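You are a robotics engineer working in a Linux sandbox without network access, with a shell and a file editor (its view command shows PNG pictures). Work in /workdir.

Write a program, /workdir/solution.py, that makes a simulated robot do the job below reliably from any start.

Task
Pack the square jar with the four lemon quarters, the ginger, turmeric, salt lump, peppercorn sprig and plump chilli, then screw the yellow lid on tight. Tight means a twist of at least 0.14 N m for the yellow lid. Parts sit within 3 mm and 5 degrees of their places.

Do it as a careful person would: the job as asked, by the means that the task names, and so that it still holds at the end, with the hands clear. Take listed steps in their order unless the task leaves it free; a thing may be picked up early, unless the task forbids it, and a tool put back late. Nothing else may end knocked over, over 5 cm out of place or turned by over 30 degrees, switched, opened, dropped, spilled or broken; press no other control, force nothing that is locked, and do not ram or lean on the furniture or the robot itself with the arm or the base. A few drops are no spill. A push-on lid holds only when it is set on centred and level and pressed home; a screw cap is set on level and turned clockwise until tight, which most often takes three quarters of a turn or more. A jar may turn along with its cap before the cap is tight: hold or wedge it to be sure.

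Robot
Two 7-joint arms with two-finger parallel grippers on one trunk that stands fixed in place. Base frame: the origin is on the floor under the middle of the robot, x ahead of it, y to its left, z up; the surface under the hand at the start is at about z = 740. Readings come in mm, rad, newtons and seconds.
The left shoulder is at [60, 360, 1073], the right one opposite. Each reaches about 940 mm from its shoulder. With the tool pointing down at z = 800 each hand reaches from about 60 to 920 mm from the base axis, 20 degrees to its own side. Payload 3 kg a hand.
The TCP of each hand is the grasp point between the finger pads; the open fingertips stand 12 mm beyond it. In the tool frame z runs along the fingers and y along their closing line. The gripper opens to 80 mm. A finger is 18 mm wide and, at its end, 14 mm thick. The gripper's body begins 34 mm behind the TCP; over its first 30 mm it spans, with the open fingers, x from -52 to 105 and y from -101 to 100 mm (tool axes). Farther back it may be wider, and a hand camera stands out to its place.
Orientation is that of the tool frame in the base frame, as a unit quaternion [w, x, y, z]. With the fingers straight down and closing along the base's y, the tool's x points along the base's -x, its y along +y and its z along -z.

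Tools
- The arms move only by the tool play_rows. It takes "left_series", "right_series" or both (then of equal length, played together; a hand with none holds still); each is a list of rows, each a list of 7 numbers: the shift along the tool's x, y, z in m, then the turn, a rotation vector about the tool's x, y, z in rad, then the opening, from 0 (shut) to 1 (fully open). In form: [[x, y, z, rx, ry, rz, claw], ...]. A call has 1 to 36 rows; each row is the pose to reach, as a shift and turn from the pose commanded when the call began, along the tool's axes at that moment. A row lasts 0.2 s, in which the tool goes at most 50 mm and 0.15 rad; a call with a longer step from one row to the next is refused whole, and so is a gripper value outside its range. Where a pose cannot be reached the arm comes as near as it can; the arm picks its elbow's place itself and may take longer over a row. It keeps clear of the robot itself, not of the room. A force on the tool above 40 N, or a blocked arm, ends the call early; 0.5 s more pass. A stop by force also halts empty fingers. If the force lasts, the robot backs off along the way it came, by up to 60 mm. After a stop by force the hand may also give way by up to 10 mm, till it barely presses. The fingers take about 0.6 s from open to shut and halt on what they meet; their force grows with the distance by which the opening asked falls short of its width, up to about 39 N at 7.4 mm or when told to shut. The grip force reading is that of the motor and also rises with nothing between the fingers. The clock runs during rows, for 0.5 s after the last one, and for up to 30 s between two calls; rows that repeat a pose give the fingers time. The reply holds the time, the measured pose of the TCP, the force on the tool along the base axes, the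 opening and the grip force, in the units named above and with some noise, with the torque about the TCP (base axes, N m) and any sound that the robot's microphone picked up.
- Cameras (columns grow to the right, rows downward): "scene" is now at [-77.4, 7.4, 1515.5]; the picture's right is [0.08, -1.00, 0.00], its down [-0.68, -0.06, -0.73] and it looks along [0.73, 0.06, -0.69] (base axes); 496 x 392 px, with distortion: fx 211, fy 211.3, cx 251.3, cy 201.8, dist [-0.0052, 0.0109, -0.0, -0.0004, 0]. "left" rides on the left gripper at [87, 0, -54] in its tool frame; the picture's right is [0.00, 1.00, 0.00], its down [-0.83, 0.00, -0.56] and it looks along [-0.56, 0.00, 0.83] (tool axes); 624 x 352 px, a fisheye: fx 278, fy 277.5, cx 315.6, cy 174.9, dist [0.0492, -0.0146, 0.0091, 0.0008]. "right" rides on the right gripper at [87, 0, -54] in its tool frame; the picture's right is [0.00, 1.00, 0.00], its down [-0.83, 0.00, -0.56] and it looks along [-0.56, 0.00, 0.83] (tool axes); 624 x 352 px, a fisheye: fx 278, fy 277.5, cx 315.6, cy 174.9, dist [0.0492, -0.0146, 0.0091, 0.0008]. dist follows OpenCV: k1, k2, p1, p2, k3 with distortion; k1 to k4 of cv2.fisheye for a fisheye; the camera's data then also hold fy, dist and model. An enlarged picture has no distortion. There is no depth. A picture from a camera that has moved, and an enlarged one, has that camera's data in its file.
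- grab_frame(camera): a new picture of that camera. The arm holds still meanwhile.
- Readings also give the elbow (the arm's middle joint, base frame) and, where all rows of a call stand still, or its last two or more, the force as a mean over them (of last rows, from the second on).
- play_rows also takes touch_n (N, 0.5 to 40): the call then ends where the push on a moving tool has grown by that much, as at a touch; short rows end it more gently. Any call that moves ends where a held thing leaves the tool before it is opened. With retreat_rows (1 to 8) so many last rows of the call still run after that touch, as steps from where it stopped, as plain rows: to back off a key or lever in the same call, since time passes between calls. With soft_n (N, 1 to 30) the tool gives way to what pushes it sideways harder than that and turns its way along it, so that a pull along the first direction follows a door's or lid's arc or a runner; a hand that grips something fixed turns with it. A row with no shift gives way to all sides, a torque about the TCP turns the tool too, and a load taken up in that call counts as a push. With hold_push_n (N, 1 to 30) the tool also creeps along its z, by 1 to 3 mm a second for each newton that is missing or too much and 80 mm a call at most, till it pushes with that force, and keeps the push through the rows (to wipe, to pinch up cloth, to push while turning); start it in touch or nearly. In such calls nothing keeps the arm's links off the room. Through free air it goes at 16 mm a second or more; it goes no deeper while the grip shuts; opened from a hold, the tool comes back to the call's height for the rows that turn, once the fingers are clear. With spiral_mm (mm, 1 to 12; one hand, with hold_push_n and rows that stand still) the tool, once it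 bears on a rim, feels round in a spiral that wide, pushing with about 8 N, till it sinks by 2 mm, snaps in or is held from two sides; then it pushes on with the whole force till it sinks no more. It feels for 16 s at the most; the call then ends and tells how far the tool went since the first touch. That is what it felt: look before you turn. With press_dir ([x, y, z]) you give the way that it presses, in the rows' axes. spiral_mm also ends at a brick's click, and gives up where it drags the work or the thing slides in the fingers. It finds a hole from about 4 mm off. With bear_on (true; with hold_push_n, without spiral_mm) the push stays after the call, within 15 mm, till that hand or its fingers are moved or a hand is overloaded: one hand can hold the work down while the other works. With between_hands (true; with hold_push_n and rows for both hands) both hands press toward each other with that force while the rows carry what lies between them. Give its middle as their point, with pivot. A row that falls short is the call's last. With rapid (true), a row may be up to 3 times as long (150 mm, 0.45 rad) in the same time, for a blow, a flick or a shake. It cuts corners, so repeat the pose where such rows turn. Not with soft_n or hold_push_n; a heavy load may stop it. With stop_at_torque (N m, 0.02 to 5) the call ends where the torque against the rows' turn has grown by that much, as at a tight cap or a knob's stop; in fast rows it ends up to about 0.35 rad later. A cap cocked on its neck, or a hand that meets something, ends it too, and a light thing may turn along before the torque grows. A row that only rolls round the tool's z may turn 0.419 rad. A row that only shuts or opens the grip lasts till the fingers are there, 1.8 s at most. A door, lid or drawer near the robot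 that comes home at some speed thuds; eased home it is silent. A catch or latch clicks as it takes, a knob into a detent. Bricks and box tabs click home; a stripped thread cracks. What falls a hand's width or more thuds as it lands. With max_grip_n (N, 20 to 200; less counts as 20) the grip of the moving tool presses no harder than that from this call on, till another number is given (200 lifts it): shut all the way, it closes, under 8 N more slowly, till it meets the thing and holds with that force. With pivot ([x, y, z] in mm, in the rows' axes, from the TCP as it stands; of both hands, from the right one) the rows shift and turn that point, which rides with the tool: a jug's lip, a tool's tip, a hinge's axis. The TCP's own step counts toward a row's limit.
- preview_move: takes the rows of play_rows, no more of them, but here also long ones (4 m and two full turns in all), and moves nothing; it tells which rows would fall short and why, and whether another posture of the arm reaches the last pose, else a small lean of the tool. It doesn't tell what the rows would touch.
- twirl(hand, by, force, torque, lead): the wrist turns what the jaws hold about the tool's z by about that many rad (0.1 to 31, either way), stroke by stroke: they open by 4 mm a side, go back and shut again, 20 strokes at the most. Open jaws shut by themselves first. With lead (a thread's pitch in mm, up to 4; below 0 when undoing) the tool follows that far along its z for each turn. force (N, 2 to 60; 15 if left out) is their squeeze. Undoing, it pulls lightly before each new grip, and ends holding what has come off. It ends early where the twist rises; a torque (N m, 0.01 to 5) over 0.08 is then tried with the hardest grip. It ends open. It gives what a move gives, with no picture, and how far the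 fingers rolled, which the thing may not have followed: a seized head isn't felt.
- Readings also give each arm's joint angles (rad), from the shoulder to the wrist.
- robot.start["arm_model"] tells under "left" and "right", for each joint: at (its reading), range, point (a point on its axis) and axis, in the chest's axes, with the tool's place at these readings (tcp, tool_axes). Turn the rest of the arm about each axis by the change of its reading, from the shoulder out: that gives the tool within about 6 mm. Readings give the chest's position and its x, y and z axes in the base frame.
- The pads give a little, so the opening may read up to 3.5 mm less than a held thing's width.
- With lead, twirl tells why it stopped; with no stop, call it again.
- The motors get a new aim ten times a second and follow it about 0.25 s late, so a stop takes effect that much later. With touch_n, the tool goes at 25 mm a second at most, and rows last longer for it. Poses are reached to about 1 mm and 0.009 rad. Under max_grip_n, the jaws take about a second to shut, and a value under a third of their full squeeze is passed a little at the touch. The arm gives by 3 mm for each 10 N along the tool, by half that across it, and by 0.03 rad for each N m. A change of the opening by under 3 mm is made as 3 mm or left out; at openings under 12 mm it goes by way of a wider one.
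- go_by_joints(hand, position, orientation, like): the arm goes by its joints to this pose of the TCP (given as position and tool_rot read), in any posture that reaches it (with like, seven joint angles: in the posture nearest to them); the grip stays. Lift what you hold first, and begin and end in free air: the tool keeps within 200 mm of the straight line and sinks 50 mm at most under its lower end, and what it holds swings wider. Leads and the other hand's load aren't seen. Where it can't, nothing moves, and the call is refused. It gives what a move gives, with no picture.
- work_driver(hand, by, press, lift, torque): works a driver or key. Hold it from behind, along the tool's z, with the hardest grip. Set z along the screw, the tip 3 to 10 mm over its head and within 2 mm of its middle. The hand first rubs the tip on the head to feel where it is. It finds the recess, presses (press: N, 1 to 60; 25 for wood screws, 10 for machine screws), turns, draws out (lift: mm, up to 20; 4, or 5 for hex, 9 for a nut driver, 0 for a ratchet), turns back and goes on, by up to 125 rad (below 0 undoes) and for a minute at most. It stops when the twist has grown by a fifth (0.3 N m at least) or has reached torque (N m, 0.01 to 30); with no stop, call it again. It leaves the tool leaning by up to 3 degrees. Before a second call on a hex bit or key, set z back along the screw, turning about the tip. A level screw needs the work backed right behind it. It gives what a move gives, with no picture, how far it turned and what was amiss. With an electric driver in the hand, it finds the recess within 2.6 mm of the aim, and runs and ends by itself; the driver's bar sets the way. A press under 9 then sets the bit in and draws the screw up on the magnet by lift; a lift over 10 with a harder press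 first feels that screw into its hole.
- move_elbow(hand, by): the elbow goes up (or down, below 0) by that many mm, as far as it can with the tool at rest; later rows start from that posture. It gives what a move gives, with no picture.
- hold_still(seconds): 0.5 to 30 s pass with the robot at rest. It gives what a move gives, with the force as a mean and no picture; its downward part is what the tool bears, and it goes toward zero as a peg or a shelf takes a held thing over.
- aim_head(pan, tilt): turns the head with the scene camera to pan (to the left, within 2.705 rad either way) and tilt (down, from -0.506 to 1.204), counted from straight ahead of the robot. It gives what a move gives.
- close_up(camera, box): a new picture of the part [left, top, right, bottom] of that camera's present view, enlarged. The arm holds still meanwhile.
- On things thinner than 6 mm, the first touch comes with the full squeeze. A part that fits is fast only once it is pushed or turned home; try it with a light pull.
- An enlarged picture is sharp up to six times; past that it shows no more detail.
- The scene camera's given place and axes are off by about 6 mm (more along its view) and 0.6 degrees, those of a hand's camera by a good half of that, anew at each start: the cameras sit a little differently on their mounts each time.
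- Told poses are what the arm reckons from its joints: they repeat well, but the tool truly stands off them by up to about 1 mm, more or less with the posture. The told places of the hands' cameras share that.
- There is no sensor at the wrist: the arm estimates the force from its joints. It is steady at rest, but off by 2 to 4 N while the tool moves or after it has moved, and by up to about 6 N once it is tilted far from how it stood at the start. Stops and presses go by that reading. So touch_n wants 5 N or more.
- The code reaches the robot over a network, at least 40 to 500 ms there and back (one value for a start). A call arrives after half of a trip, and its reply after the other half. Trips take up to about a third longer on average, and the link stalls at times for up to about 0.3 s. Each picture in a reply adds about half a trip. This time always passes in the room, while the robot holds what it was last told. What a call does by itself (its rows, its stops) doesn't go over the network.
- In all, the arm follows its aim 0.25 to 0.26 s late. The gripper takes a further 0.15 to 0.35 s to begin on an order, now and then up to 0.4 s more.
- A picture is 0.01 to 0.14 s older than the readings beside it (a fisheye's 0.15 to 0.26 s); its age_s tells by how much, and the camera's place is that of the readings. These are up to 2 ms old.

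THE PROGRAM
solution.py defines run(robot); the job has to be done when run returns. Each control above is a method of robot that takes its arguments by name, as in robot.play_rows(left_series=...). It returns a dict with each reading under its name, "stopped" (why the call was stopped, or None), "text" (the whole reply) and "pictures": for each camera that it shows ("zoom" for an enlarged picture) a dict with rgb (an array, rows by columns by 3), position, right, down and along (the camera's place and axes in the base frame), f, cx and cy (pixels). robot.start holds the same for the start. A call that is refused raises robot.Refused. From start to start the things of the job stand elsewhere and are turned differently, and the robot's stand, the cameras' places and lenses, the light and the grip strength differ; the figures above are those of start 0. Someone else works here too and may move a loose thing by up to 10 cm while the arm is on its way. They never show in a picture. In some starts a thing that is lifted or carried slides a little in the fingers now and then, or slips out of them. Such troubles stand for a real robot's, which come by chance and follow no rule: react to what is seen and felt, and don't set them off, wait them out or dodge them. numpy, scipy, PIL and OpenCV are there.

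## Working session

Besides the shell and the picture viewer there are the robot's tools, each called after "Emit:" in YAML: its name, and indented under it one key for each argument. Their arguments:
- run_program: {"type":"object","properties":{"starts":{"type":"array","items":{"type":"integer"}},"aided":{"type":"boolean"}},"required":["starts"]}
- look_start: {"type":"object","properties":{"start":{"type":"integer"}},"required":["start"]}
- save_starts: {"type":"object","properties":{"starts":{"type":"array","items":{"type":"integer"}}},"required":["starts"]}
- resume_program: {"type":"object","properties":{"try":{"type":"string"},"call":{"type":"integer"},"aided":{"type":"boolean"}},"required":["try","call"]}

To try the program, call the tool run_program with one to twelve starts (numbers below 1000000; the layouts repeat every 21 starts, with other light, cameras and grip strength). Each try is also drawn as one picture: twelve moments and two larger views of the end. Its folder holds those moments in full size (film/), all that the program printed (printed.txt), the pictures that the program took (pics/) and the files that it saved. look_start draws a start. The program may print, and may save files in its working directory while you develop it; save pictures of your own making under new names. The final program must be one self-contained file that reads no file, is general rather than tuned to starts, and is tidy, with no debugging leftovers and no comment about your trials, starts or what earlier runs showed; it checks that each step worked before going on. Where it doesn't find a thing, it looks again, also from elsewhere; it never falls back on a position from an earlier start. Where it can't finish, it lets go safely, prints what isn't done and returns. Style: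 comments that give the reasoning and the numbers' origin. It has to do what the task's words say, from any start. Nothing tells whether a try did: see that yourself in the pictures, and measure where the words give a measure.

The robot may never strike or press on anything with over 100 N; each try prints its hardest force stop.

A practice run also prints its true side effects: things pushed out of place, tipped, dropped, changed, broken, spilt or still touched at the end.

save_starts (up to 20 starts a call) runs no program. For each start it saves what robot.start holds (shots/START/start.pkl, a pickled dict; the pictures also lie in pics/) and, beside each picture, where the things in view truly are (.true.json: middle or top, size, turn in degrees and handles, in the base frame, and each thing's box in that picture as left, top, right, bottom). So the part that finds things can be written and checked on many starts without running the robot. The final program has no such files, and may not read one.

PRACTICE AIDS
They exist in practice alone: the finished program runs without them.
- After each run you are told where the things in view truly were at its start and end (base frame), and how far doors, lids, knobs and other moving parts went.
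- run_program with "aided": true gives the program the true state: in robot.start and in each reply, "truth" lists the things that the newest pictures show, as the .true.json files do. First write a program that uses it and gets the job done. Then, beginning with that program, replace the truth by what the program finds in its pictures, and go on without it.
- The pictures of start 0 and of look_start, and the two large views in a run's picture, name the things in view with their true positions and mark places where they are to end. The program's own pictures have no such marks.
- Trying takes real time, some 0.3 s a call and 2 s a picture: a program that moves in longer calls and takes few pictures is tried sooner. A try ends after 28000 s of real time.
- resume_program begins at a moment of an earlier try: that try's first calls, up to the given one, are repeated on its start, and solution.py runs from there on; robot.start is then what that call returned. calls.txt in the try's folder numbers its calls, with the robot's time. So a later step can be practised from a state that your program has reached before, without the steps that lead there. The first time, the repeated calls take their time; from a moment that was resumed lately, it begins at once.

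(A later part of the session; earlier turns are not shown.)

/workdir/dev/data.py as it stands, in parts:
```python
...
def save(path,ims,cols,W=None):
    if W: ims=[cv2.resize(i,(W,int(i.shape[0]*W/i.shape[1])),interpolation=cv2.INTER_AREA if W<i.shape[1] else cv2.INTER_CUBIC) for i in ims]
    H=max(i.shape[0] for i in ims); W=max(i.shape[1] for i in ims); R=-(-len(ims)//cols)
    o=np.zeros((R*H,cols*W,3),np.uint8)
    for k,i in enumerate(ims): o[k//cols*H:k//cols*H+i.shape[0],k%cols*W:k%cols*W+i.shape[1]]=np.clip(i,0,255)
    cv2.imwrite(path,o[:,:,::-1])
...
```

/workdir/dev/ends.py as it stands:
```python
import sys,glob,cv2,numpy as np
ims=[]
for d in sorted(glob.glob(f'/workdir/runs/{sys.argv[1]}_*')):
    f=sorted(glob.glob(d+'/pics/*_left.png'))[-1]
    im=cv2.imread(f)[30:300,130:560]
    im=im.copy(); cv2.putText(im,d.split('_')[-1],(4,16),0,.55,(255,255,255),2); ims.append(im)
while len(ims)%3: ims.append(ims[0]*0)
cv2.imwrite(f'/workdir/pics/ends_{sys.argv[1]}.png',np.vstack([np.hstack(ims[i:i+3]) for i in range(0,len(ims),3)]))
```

Emit:
run_program:
  starts: [5014,5008,5006,5013,5000,5021,5018,5017,5009,5003,5035,5007]

```text
start 5014: the program ran to its end; ended at 731 s after 329 calls; force stops 0; side effects: none; picture: runs/059_start5014/film.png
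truly, at the start (base frame, mm): square jar middle [773.0, 101.0, 804.0], turned -100.0 degrees; lemon quarter middle [715.0, 288.0, 759.0], turned -47.0 degrees; lemon quarter middle [719.0, 208.0, 759.0], turned -22.0 degrees; lemon quarter middle [811.0, 297.0, 759.0], turned -30.0 degrees; lemon quarter middle [815.0, 222.0, 759.0], turned -55.0 degrees; ginger knob middle [740.0, -5.0, 759.0], turned -62.0 degrees; turmeric finger middle [728.0, -88.0, 758.0], turned -47.0 degrees; rock salt lump middle [795.0, -60.0, 759.0], turned -137.0 degrees; peppercorn sprig middle [862.0, -26.0, 757.0], turned -52.0 degrees; plump chilli middle [844.0, -121.0, 757.0], turned -54.0 degrees; yellow lid middle [693.0, 108.0, 748.0], turned -86.0 degrees; lemon board middle [765.0, 260.0, 745.0], turned -82.0 degrees; spice board middle [796.0, -59.0, 745.0], turned -102.0 degrees
truly, at the end (base frame, mm): square jar middle [775.0, 101.0, 804.0], turned -103.0 degrees; yellow lid middle [775.0, 101.0, 863.0], turned -107.0 degrees
The jar is packed and its lid is tight.

start 5008: the program ran to its end; ended at 785 s after 311 calls; force stops 0; side effects: none; picture: runs/059_start5008/film.png
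truly, at the start (base frame, mm): square jar middle [769.0, 114.0, 804.0], turned -79.0 degrees; lemon quarter middle [768.0, 328.0, 759.0], turned -62.0 degrees; lemon quarter middle [750.0, 250.0, 759.0], turned -37.0 degrees; lemon quarter middle [863.0, 312.0, 759.0], turned -45.0 degrees; lemon quarter middle [847.0, 238.0, 759.0], turned -70.0 degrees; ginger knob middle [654.0, 1.0, 759.0], turned -47.0 degrees; turmeric finger middle [664.0, -83.0, 758.0], turned -32.0 degrees; rock salt lump middle [721.0, -38.0, 759.0], turned -122.0 degrees; peppercorn sprig middle [778.0, 11.0, 757.0], turned -37.0 degrees; plump chilli middle [784.0, -86.0, 757.0], turned -40.0 degrees; yellow lid middle [646.0, 114.0, 748.0], turned -84.0 degrees; spice board middle [722.0, -37.0, 745.0], turned -87.0 degrees; lemon board middle [809.0, 288.0, 745.0], turned -97.0 degrees
truly, at the end (base frame, mm): square jar middle [768.0, 112.0, 804.0], turned -82.0 degrees; yellow lid middle [768.0, 112.0, 863.0], turned -87.0 degrees
The jar is packed and its lid is tight.

start 5006: the program ran to its end; ended at 740 s after 342 calls; force stops 0; side effects: none; picture: runs/059_start5006/film.png
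truly, at the start (base frame, mm): square jar middle [797.0, 115.0, 804.0], turned -68.0 degrees; lemon quarter middle [710.0, 353.0, 759.0], turned -85.0 degrees; lemon quarter middle [663.0, 288.0, 759.0], turned -60.0 degrees; lemon quarter middle [791.0, 300.0, 759.0], turned -68.0 degrees; lemon quarter middle [747.0, 239.0, 759.0], turned -93.0 degrees; ginger knob middle [691.0, 2.0, 759.0], turned -65.0 degrees; turmeric finger middle [675.0, -81.0, 758.0], turned -50.0 degrees; rock salt lump middle [743.0, -56.0, 759.0], turned -140.0 degrees; peppercorn sprig middle [812.0, -26.0, 757.0], turned -55.0 degrees; plump chilli middle [788.0, -120.0, 757.0], turned -58.0 degrees; yellow lid middle [707.0, 123.0, 748.0], turned -87.0 degrees; lemon board middle [732.0, 300.0, 745.0], turned -120.0 degrees; spice board middle [744.0, -55.0, 745.0], turned -105.0 degrees
truly, at the end (base frame, mm): square jar middle [790.0, 106.0, 804.0], turned -72.0 degrees; yellow lid middle [790.0, 106.0, 863.0], turned -107.0 degrees
The jar is packed and its lid is tight.

start 5013: the program ran to its end; ended at 726 s after 338 calls; force stops 0; side effects: none; picture: runs/059_start5013/film.png
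truly, at the start (base frame, mm): square jar middle [807.0, 104.0, 804.0], turned -102.0 degrees; lemon quarter middle [739.0, 351.0, 759.0], turned -42.0 degrees; lemon quarter middle [749.0, 271.0, 759.0], turned -17.0 degrees; lemon quarter middle [834.0, 367.0, 759.0], turned -25.0 degrees; lemon quarter middle [844.0, 292.0, 759.0], turned -50.0 degrees; ginger knob middle [719.0, 0.0, 759.0], turned -63.0 degrees; turmeric finger middle [706.0, -82.0, 758.0], turned -48.0 degrees; rock salt lump middle [773.0, -55.0, 759.0], turned -138.0 degrees; peppercorn sprig middle [840.0, -22.0, 757.0], turned -53.0 degrees; plump chilli middle [821.0, -117.0, 757.0], turned -55.0 degrees; yellow lid middle [705.0, 124.0, 748.0], turned -129.0 degrees; spice board middle [774.0, -54.0, 745.0], turned -103.0 degrees
truly, at the end (base frame, mm): square jar middle [811.0, 122.0, 804.0], turned -111.0 degrees; yellow lid middle [811.0, 122.0, 863.0], turned -152.0 degrees
The jar is packed and its lid is tight.

start 5000: the program ran to its end; ended at 796 s after 361 calls; force stops 0; side effects: none; picture: runs/059_start5000/film.png
truly, at the start (base frame, mm): square jar middle [825.0, 120.0, 804.0], turned -107.0 degrees; lemon quarter middle [822.0, 316.0, 759.0], turned -35.0 degrees; lemon quarter middle [843.0, 239.0, 759.0], turned -10.0 degrees; lemon quarter middle [915.0, 345.0, 759.0], turned -18.0 degrees; lemon quarter middle [934.0, 273.0, 759.0], turned -43.0 degrees; ginger knob middle [624.0, -34.0, 759.0], turned -40.0 degrees; turmeric finger middle [644.0, -115.0, 758.0], turned -25.0 degrees; rock salt lump middle [696.0, -63.0, 759.0], turned -115.0 degrees; peppercorn sprig middle [745.0, -7.0, 757.0], turned -30.0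 degrees; plump chilli middle [764.0, -102.0, 757.0], turned -32.0 degrees; yellow lid middle [682.0, 98.0, 748.0], turned -125.0 degrees; spice board middle [696.0, -62.0, 745.0], turned -80.0 degrees
truly, at the end (base frame, mm): square jar middle [812.0, 116.0, 804.0], turned -110.0 degrees; yellow lid middle [812.0, 116.0, 863.0], turned -131.0 degrees
Trouble: the fingers missed the lid
The jar is packed and its lid is tight.

start 5021: the program ran to its end; ended at 850 s after 366 calls; force stops 0; side effects: none; picture: runs/059_start5021/film.png
truly, at the start (base frame, mm): square jar middle [825.0, 120.0, 804.0], turned -107.0 degrees; lemon quarter middle [823.0, 316.0, 759.0], turned -35.0 degrees; lemon quarter middle [843.0, 239.0, 759.0], turned -10.0 degrees; lemon quarter middle [915.0, 345.0, 759.0], turned -18.0 degrees; lemon quarter middle [934.0, 273.0, 759.0], turned -43.0 degrees; ginger knob middle [624.0, -34.0, 759.0], turned -40.0 degrees; turmeric finger middle [644.0, -115.0, 758.0], turned -25.0 degrees; rock salt lump middle [695.0, -63.0, 759.0], turned -115.0 degrees; peppercorn sprig middle [745.0, -7.0, 757.0], turned -30.0 degrees; plump chilli middle [764.0, -102.0, 757.0], turned -32.0 degrees; yellow lid middle [682.0, 97.0, 748.0], turned -125.0 degrees; spice board middle [696.0, -62.0, 745.0], turned -80.0 degrees; lemon board middle [878.0, 299.0, 745.0], turned -70.0 degrees
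truly, at the end (base frame, mm): square jar middle [811.0, 114.0, 804.0], turned -109.0 degrees; yellow lid middle [811.0, 114.0, 863.0], turned -146.0 degrees
Trouble: the lid did not go on
The jar is packed and its lid is tight.

start 5018: the program ran to its end; ended at 735 s after 311 calls; force stops 0; side effects: none; picture: runs/059_start5018/film.png
truly, at the start (base frame, mm): square jar middle [745.0, 89.0, 804.0], turned -86.0 degrees; lemon quarter middle [746.0, 382.0, 759.0], turned -80.0 degrees; lemon quarter middle [705.0, 313.0, 759.0], turned -55.0 degrees; lemon quarter middle [831.0, 337.0, 759.0], turned -63.0 degrees; lemon quarter middle [793.0, 272.0, 759.0], turned -88.0 degrees; ginger knob middle [639.0, -48.0, 759.0], turned -45.0 degrees; turmeric finger middle [652.0, -131.0, 758.0], turned -30.0 degrees; rock salt lump middle [707.0, -84.0, 759.0], turned -120.0 degrees; peppercorn sprig middle [761.0, -32.0, 757.0], turned -35.0 degrees; plump chilli middle [772.0, -128.0, 757.0], turned -37.0 degrees; yellow lid middle [632.0, 129.0, 748.0], turned -110.0 degrees; spice board middle [708.0, -83.0, 745.0], turned -85.0 degrees; lemon board middle [773.0, 331.0, 745.0], turned -115.0 degrees
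truly, at the end (base frame, mm): square jar middle [745.0, 89.0, 804.0], turned -88.0 degrees; yellow lid middle [745.0, 89.0, 863.0], turned -127.0 degrees
The jar is packed and its lid is tight.

start 5017: the program ran to its end; ended at 829 s after 364 calls; force stops 0; side effects: none; picture: runs/059_start5017/film.png
truly, at the start (base frame, mm): square jar middle [801.0, 111.0, 804.0], turned -90.0 degrees; lemon quarter middle [717.0, 290.0, 759.0], turned -55.0 degrees; lemon quarter middle [709.0, 210.0, 759.0], turned -30.0 degrees; lemon quarter middle [813.0, 286.0, 759.0], turned -38.0 degrees; lemon quarter middle [806.0, 211.0, 759.0], turned -63.0 degrees; ginger knob middle [715.0, 1.0, 759.0], turned -56.0 degrees; turmeric finger middle [712.0, -83.0, 758.0], turned -41.0 degrees; rock salt lump middle [775.0, -47.0, 759.0], turned -131.0 degrees; peppercorn sprig middle [838.0, -7.0, 757.0], turned -46.0 degrees; plump chilli middle [830.0, -103.0, 757.0], turned -48.0 degrees; yellow lid middle [696.0, 117.0, 748.0], turned -82.0 degrees; spice board middle [776.0, -46.0, 745.0], turned -96.0 degrees; lemon board middle [763.0, 255.0, 745.0], turned -90.0 degrees
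truly, at the end (base frame, mm): square jar middle [801.0, 122.0, 804.0], turned -93.0 degrees; yellow lid middle [801.0, 122.0, 863.0], turned -80.0 degrees
The jar is packed and its lid is tight.

start 5009: the program ran to its end; ended at 769 s after 345 calls; force stops 0; side effects: none; picture: runs/059_start5009/film.png
truly, at the start (base frame, mm): square jar middle [830.0, 101.0, 804.0], turned -112.0 degrees; lemon quarter middle [755.0, 361.0, 759.0], turned -69.0 degrees; lemon quarter middle [729.0, 285.0, 759.0], turned -44.0 degrees; lemon quarter middle [848.0, 332.0, 759.0], turned -52.0 degrees; lemon quarter middle [823.0, 262.0, 759.0], turned -77.0 degrees; ginger knob middle [673.0, -52.0, 759.0], turned -50.0 degrees; turmeric finger middle [678.0, -136.0, 758.0], turned -35.0 degrees; rock salt lump middle [738.0, -94.0, 759.0], turned -125.0 degrees; peppercorn sprig middle [796.0, -48.0, 757.0], turned -40.0 degrees; plump chilli middle [798.0, -145.0, 757.0], turned -42.0 degrees; yellow lid middle [719.0, 47.0, 748.0], turned -95.0 degrees; spice board middle [738.0, -93.0, 745.0], turned -90.0 degrees
truly, at the end (base frame, mm): square jar middle [810.0, 107.0, 804.0], turned -116.0 degrees; yellow lid middle [810.0, 107.0, 863.0], turned -99.0 degrees
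The jar is packed and its lid is tight.

start 5003: the program ran to its end; ended at 718 s after 311 calls; force stops 0; side effects: none; picture: runs/059_start5003/film.png
truly, at the start (base frame, mm): square jar middle [774.0, 111.0, 804.0], turned -91.0 degrees; lemon quarter middle [711.0, 296.0, 759.0], turned -48.0 degrees; lemon quarter middle [713.0, 216.0, 759.0], turned -23.0 degrees; lemon quarter middle [808.0, 303.0, 759.0], turned -31.0 degrees; lemon quarter middle [809.0, 228.0, 759.0], turned -56.0 degrees; ginger knob middle [629.0, -21.0, 759.0], turned -44.0 degrees; turmeric finger middle [642.0, -104.0, 758.0], turned -29.0 degrees; rock salt lump middle [698.0, -57.0, 759.0], turned -119.0 degrees; peppercorn sprig middle [751.0, -5.0, 757.0], turned -34.0 degrees; plump chilli middle [763.0, -101.0, 757.0], turned -37.0 degrees; yellow lid middle [640.0, 120.0, 748.0], turned -95.0 degrees; spice board middle [698.0, -55.0, 745.0], turned -84.0 degrees; lemon board middle [761.0, 267.0, 745.0], turned -83.0 degrees
truly, at the end (base frame, mm): square jar middle [775.0, 111.0, 804.0], turned -95.0 degrees; yellow lid middle [775.0, 111.0, 863.0], turned -98.0 degrees
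The jar is packed and its lid is tight.

start 5035: the program ran to its end; ended at 807 s after 329 calls; force stops 0; side effects: none; picture: runs/059_start5035/film.png
truly, at the start (base frame, mm): square jar middle [773.0, 101.0, 804.0], turned -100.0 degrees; lemon quarter middle [715.0, 288.0, 759.0], turned -47.0 degrees; lemon quarter middle [719.0, 208.0, 759.0], turned -22.0 degrees; lemon quarter middle [811.0, 298.0, 759.0], turned -30.0 degrees; lemon quarter middle [815.0, 223.0, 759.0], turned -55.0 degrees; ginger knob middle [740.0, -5.0, 759.0], turned -62.0 degrees; turmeric finger middle [728.0, -88.0, 758.0], turned -47.0 degrees; rock salt lump middle [795.0, -59.0, 759.0], turned -137.0 degrees; peppercorn sprig middle [862.0, -26.0, 757.0], turned -52.0 degrees; plump chilli middle [844.0, -121.0, 757.0], turned -54.0 degrees; yellow lid middle [693.0, 108.0, 748.0], turned -86.0 degrees; lemon board middle [765.0, 260.0, 745.0], turned -82.0 degrees; spice board middle [796.0, -58.0, 745.0], turned -102.0 degrees
truly, at the end (base frame, mm): square jar middle [772.0, 103.0, 804.0], turned -104.0 degrees; yellow lid middle [772.0, 103.0, 863.0], turned -105.0 degrees
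The jar is packed and its lid is tight.

start 5007: the program ran to its end; ended at 709 s after 324 calls; force stops 0; side effects: none; picture: runs/059_start5007/film.png
truly, at the start (base frame, mm): square jar middle [776.0, 99.0, 804.0], turned -121.0 degrees; lemon quarter middle [678.0, 374.0, 759.0], turned -66.0 degrees; lemon quarter middle [655.0, 297.0, 759.0], turned -41.0 degrees; lemon quarter middle [772.0, 351.0, 759.0], turned -49.0 degrees; lemon quarter middle [751.0, 279.0, 759.0], turned -74.0 degrees; ginger knob middle [739.0, -36.0, 759.0], turned -50.0 degrees; turmeric finger middle [744.0, -119.0, 758.0], turned -35.0 degrees; rock salt lump middle [804.0, -77.0, 759.0], turned -125.0 degrees; peppercorn sprig middle [862.0, -31.0, 757.0], turned -40.0 degrees; plump chilli middle [864.0, -127.0, 757.0], turned -42.0 degrees; yellow lid middle [652.0, 173.0, 748.0], turned -93.0 degrees; lemon board middle [716.0, 331.0, 745.0], turned -101.0 degrees; spice board middle [804.0, -76.0, 745.0], turned -90.0 degrees
truly, at the end (base frame, mm): square jar middle [776.0, 99.0, 804.0], turned -124.0 degrees; yellow lid middle [776.0, 99.0, 863.0], turned -95.0 degrees
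The jar is packed and its lid is tight.
```

```bash
cd /workdir && cmp solution.py dev/final_059.py && echo same && python dev/ends.py 059; ls runs/059_start5000 runs/059_start5000/pics runs/059_start5021/pics; cat runs/059_start5000/printed.txt; echo ------; cat runs/059_start5021/printed.txt
```

```text
same
runs/059_start5000:
calls.txt
film
film.png
pics
printed.txt
solution.py

runs/059_start5000/pics:
000_left.json
000_left.png
000_right.json
000_right.png
000_scene.json
000_scene.png
004_left.json
004_left.png
008_right.json
008_right.png
011_right.json
011_right.png
013_left.json
013_left.png
014_left.json
014_left.png
015_right.json
015_right.png
019_left.json
019_left.png
023_right.json
023_right.png
030_left.json
030_left.png
038_left.json
038_left.png
047_left.json
047_left.png
049_right.json
049_right.png
054_left.json
054_left.png
067_left.json
067_left.png
069_right.json
069_right.png
076_left.json
076_left.png
083_left.json
083_left.png
091_left.json
091_left.png
093_right.json
093_right.png
100_left.json
100_left.png
112_left.json
112_left.png
120_left.json
120_left.png
122_right.json
122_right.png
129_left.json
129_left.png
142_left.json
142_left.png
150_left.json
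150_left.png
152_right.json
152_right.png
158_right.json
158_right.png
165_right.json
165_right.png
172_right.json
172_right.png
174_left.json
174_left.png
180_right.json
180_right.png
187_right.json
187_right.png
194_right.json
194_right.png
196_left.json
196_left.png
202_right.json
202_right.png
209_right.json
209_right.png
216_right.json
216_right.png
218_left.json
218_left.png
224_right.json
224_right.png
231_right.json
231_right.png
238_right.json
238_right.png
240_left.json
240_left.png
246_right.json
246_right.png
252_right.json
252_right.png
260_right.json
260_right.png
262_left.json
262_left.png
265_left.json
265_left.png
269_right.json
269_right.png
274_left.json
274_left.png
284_left.json
284_left.png
286_right.json
286_right.png
289_left.json
289_left.png
292_right.json
292_right.png
298_left.json
298_left.png
305_left.json
305_left.png
313_left.json
313_left.png
315_right.json
315_right.png
318_right.json
318_right.png
325_left.json
325_left.png
402_right.json
402_right.png
404_left.json
404_left.png

runs/059_start5021/pics:
000_left.json
000_left.png
000_right.json
000_right.png
000_scene.json
000_scene.png
004_left.json
004_left.png
008_right.json
008_right.png
011_right.json
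011_right.png
013_left.json
013_left.png
014_left.json
014_left.png
015_right.json
015_right.png
019_left.json
019_left.png
023_right.json
023_right.png
031_left.json
031_left.png
039_left.json
039_left.png
048_left.json
048_left.png
050_right.json
050_right.png
055_left.json
055_left.png
068_left.json
068_left.png
070_right.json
070_right.png
077_left.json
077_left.png
084_left.json
084_left.png
092_left.json
092_left.png
094_right.json
094_right.png
101_left.json
101_left.png
108_left.json
108_left.png
115_left.json
115_left.png
118_right.json
118_right.png
124_left.json
124_left.png
137_left.json
137_left.png
145_left.json
145_left.png
147_right.json
147_right.png
153_right.json
153_right.png
160_right.json
160_right.png
167_right.json
167_right.png
170_left.json
170_left.png
176_right.json
176_right.png
182_right.json
182_right.png
190_right.json
190_right.png
192_left.json
192_left.png
198_right.json
198_right.png
204_right.json
204_right.png
212_right.json
212_right.png
214_left.json
214_left.png
220_right.json
220_right.png
226_right.json
226_right.png
234_right.json
234_right.png
236_left.json
236_left.png
242_right.json
242_right.png
248_right.json
248_right.png
255_right.json
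255_right.png
258_left.json
258_left.png
261_left.json
261_left.png
264_right.json
264_right.png
270_left.json
270_left.png
276_left.json
276_left.png
289_left.json
289_left.png
291_right.json
291_right.png
295_left.json
295_left.png
298_right.json
298_right.png
304_left.json
304_left.png
310_left.json
310_left.png
318_left.json
318_left.png
320_right.json
320_right.png
324_right.json
324_right.png
330_left.json
330_left.png
408_right.json
408_right.png
410_left.json
410_left.png
Trouble: the fingers missed the lid
The jar is packed and its lid is tight.
------
Trouble: the lid did not go on
The jar is packed and its lid is tight.
```

View /workdir/pics/ends_059.png

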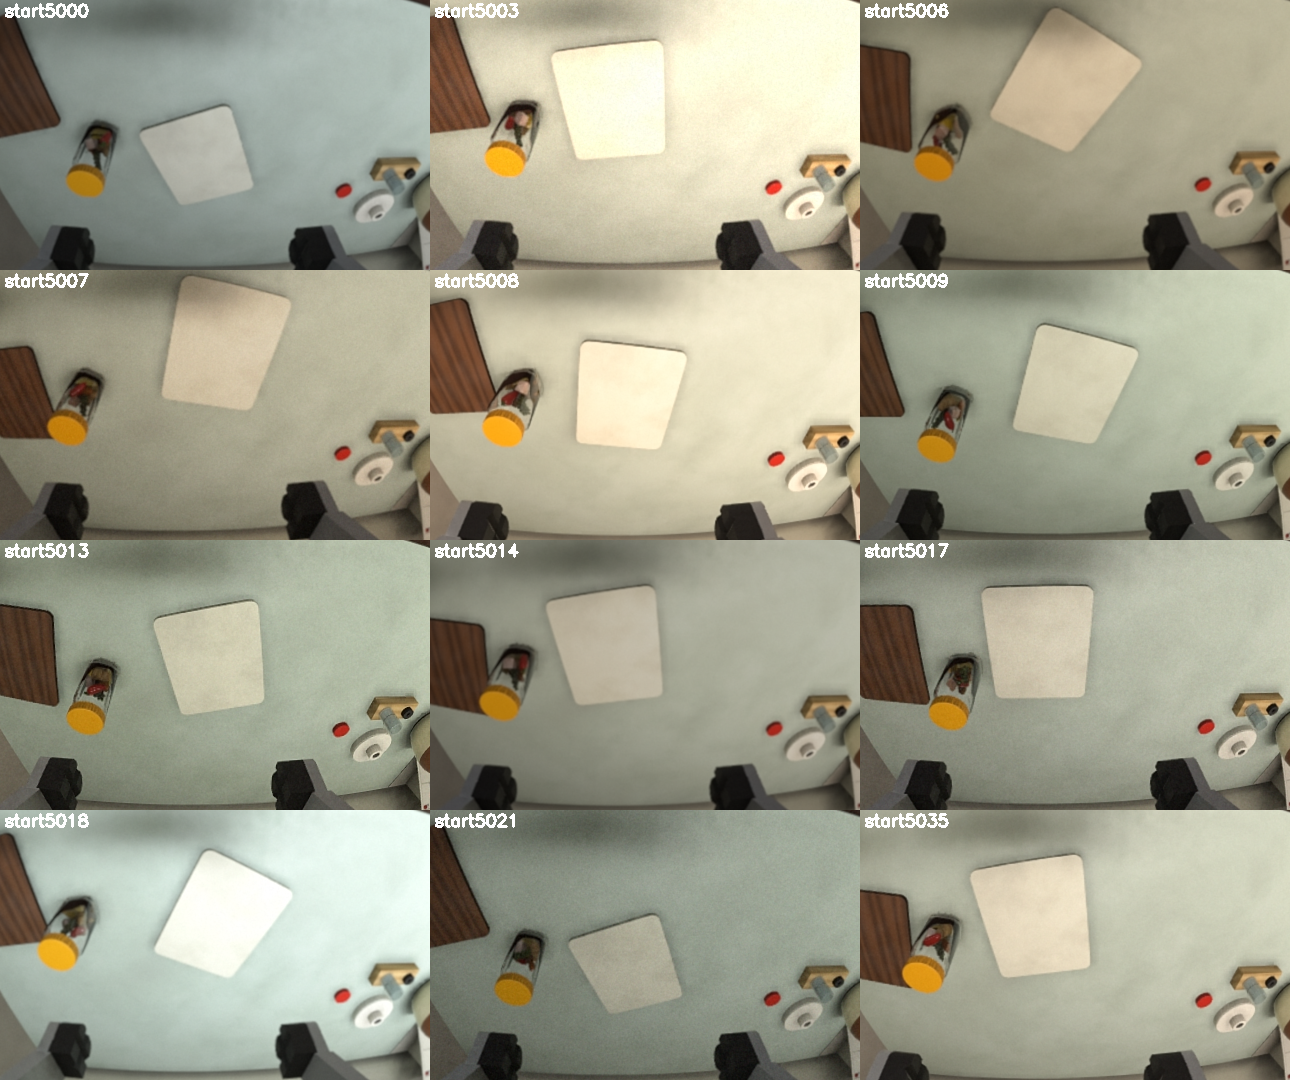

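```bash
cd /workdir && sed -n 258,330p runs/059_start5000/calls.txt | cut -c1-220; echo -------; sed -n 255,335p runs/059_start5021/calls.txt | cut -c1-220
```

```text
258 587.5 s play_rows
259 589.3 s play_rows
260 591.0 s play_rows
261 593.0 s play_rows
262 595.4 s go_by_joints
263 595.4 s grab_frame
264 596.8 s play_rows
265 598.2 s play_rows
266 604.8 s play_rows
267 605.8 s play_rows
268 607.0 s play_rows
269 609.7 s go_by_joints
270 611.0 s play_rows
271 611.0 s grab_frame
272 613.8 s go_by_joints
273 613.8 s grab_frame
274 620.4 s go_by_joints
275 623.9 s go_by_joints
276 624.0 s grab_frame
277 631.0 s play_rows
278 633.4 s play_rows
279 635.1 s play_rows
280 638.5 s go_by_joints
281 639.6 s play_rows
282 639.7 s grab_frame
283 644.0 s play_rows
284 645.4 s play_rows
285 647.4 s play_rows
286 649.4 s play_rows
287 651.4 s play_rows
288 653.4 s play_rows
289 655.4 s play_rows
290 658.2 s play_rows
291 660.6 s play_rows
292 662.6 s play_rows
293 664.5 s play_rows
294 667.6 s play_rows
295 669.3 s play_rows
296 671.2 s play_rows
297 673.2 s play_rows
298 675.2 s play_rows
299 677.2 s play_rows
300 679.2 s play_rows
301 682.8 s play_rows
302 684.8 s play_rows
303 686.8 s play_rows
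304 688.8 s play_rows
305 691.8 s play_rows
306 693.4 s play_rows
307 695.4 s play_rows
308 697.4 s play_rows
309 699.4 s play_rows
310 702.1 s play_rows
311 704.1 s play_rows
312 706.1 s play_rows
313 708.2 s play_rows
314 710.2 s play_rows
315 712.1 s play_rows
316 715.1 s play_rows
317 716.7 s play_rows
318 718.8 s play_rows
319 721.2 s play_rows
320 723.2 s play_rows
321 725.2 s play_rows
322 727.9 s play_rows
323 729.9 s play_rows
324 731.9 s play_rows
325 733.9 s play_rows
326 735.9 s play_rows
327 738.9 s play_rows
328 740.5 s play_rows
329 742.5 s play_rows
330 744.5 s play_rows
-------
255 603.8 s go_by_joints
256 606.8 s go_by_joints
257 607.0 s grab_frame
258 618.3 s go_by_joints
259 622.9 s go_by_joints
260 624.8 s play_rows
261 631.0 s play_rows
262 631.1 s grab_frame
263 632.3 s play_rows
264 634.1 s play_rows
265 635.9 s play_rows
266 637.9 s play_rows
267 640.1 s go_by_joints
268 640.2 s grab_frame
269 641.5 s play_rows
270 643.0 s play_rows
271 649.6 s play_rows
272 650.6 s play_rows
273 651.8 s play_rows
274 654.7 s go_by_joints
275 655.9 s play_rows
276 656.0 s grab_frame
277 658.8 s go_by_joints
278 658.9 s grab_frame
279 665.4 s go_by_joints
280 669.0 s go_by_joints
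281 669.1 s grab_frame
282 676.1 s play_rows
283 678.7 s play_rows
284 680.5 s play_rows
285 683.9 s go_by_joints
286 685.6 s play_rows
287 685.7 s grab_frame
288 690.0 s play_rows
289 692.2 s play_rows
290 694.3 s play_rows
291 696.3 s play_rows
292 698.3 s play_rows
293 701.1 s play_rows
294 703.1 s play_rows
295 705.1 s play_rows
296 707.1 s play_rows
297 709.1 s play_rows
298 711.1 s play_rows
299 714.1 s play_rows
300 716.3 s play_rows
301 718.3 s play_rows
302 720.4 s play_rows
303 722.4 s play_rows
304 725.1 s play_rows
305 727.2 s play_rows
306 729.2 s play_rows
307 731.2 s play_rows
308 733.2 s play_rows
309 735.2 s play_rows
310 738.4 s play_rows
311 741.0 s play_rows
312 743.0 s play_rows
313 745.0 s play_rows
314 747.8 s play_rows
315 749.8 s play_rows
316 751.8 s play_rows
317 753.8 s play_rows
318 755.9 s play_rows
319 757.9 s play_rows
320 759.6 s play_rows
321 762.7 s play_rows
322 766.0 s play_rows
323 768.0 s play_rows
324 770.0 s play_rows
325 772.0 s play_rows
326 774.0 s play_rows
327 776.0 s play_rows
328 778.1 s play_rows
329 780.8 s play_rows
330 782.8 s play_rows
331 784.6 s play_rows
332 787.6 s play_rows
333 789.9 s play_rows
334 791.9 s play_rows
335 793.9 s play_rows
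```

```bash
cd /workdir && python - <<'E'
from PIL import Image, ImageDraw
def sheet(run, names, out):
    ims=[Image.open(f'runs/{run}/pics/{n}.png').convert('RGB') for n in names]
    W,H=624,352
    S=Image.new('RGB',(W*3,H*((len(ims)+2)//3)))
    for i,(im,n) in enumerate(zip(ims,names)):
        ImageDraw.Draw(im).text((5,5),n,fill=(255,0,0))
        S.paste(im,((i%3)*W,(i//3)*H))
    S.save(out)
sheet('059_start5000',['260_right','262_left','265_left','269_right','274_left','284_left','286_right','289_left','292_right','298_left','305_left','313_left'],'pics/retry5000.png')
sheet('059_start5021',['258_left','261_left','264_right','270_left','276_left','289_left','291_right','295_left','298_right','304_left','310_left','318_left'],'pics/retry5021.png')
E
grep -n "missed the lid\|did not go on" solution.py; sed -n 222,258p runs/059_start5000/calls.txt; echo; sed -n 215,256p runs/059_start5021/calls.txt
```

```text
1146:        raise Trouble("the lid did not go on")
1155:            raise Trouble("the fingers missed the lid")
222 487.6 s grab_frame
223 490.8 s go_by_joints
224 490.9 s grab_frame
225 497.9 s go_by_joints
226 502.7 s go_by_joints
227 502.8 s grab_frame
228 505.3 s go_by_joints
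229 508.3 s go_by_joints
230 508.4 s grab_frame
231 520.6 s go_by_joints
232 523.1 s go_by_joints
233 524.3 s play_rows
234 530.4 s play_rows
235 530.4 s grab_frame
236 531.6 s play_rows
237 533.4 s play_rows
238 534.8 s play_rows
239 536.0 s play_rows
240 538.1 s play_rows
241 538.9 s play_rows
242 542.2 s go_by_joints
243 544.0 s play_rows
244 544.1 s grab_frame
245 547.1 s go_by_joints
246 547.1 s grab_frame
247 554.1 s go_by_joints
248 558.8 s go_by_joints
249 558.9 s grab_frame
250 561.2 s go_by_joints
251 564.2 s go_by_joints
252 564.3 s grab_frame
253 575.2 s go_by_joints
254 578.1 s go_by_joints
255 580.1 s play_rows
256 586.2 s play_rows
257 586.3 s grab_frame
258 587.5 s play_rows

215 497.9 s play_rows
216 500.2 s go_by_joints
217 501.8 s play_rows
218 501.9 s grab_frame
219 505.2 s go_by_joints
220 505.3 s grab_frame
221 512.7 s go_by_joints
222 517.5 s go_by_joints
223 517.6 s grab_frame
224 520.0 s go_by_joints
225 523.1 s go_by_joints
226 523.2 s grab_frame
227 535.4 s go_by_joints
228 539.9 s go_by_joints
229 542.1 s play_rows
230 548.2 s play_rows
231 548.3 s grab_frame
232 549.5 s play_rows
233 551.3 s play_rows
234 553.0 s play_rows
235 555.1 s play_rows
236 557.4 s go_by_joints
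237 557.6 s grab_frame
238 559.1 s play_rows
239 560.5 s play_rows
240 566.6 s play_rows
241 568.0 s play_rows
242 570.1 s go_by_joints
243 579.0 s play_rows
244 580.2 s play_rows
245 582.2 s play_rows
246 583.5 s play_rows
247 584.3 s play_rows
248 586.5 s go_by_joints
249 586.6 s grab_frame
250 589.6 s go_by_joints
251 589.7 s grab_frame
252 596.7 s go_by_joints
253 601.4 s go_by_joints
254 601.5 s grab_frame
255 603.8 s go_by_joints
256 606.8 s go_by_joints
```

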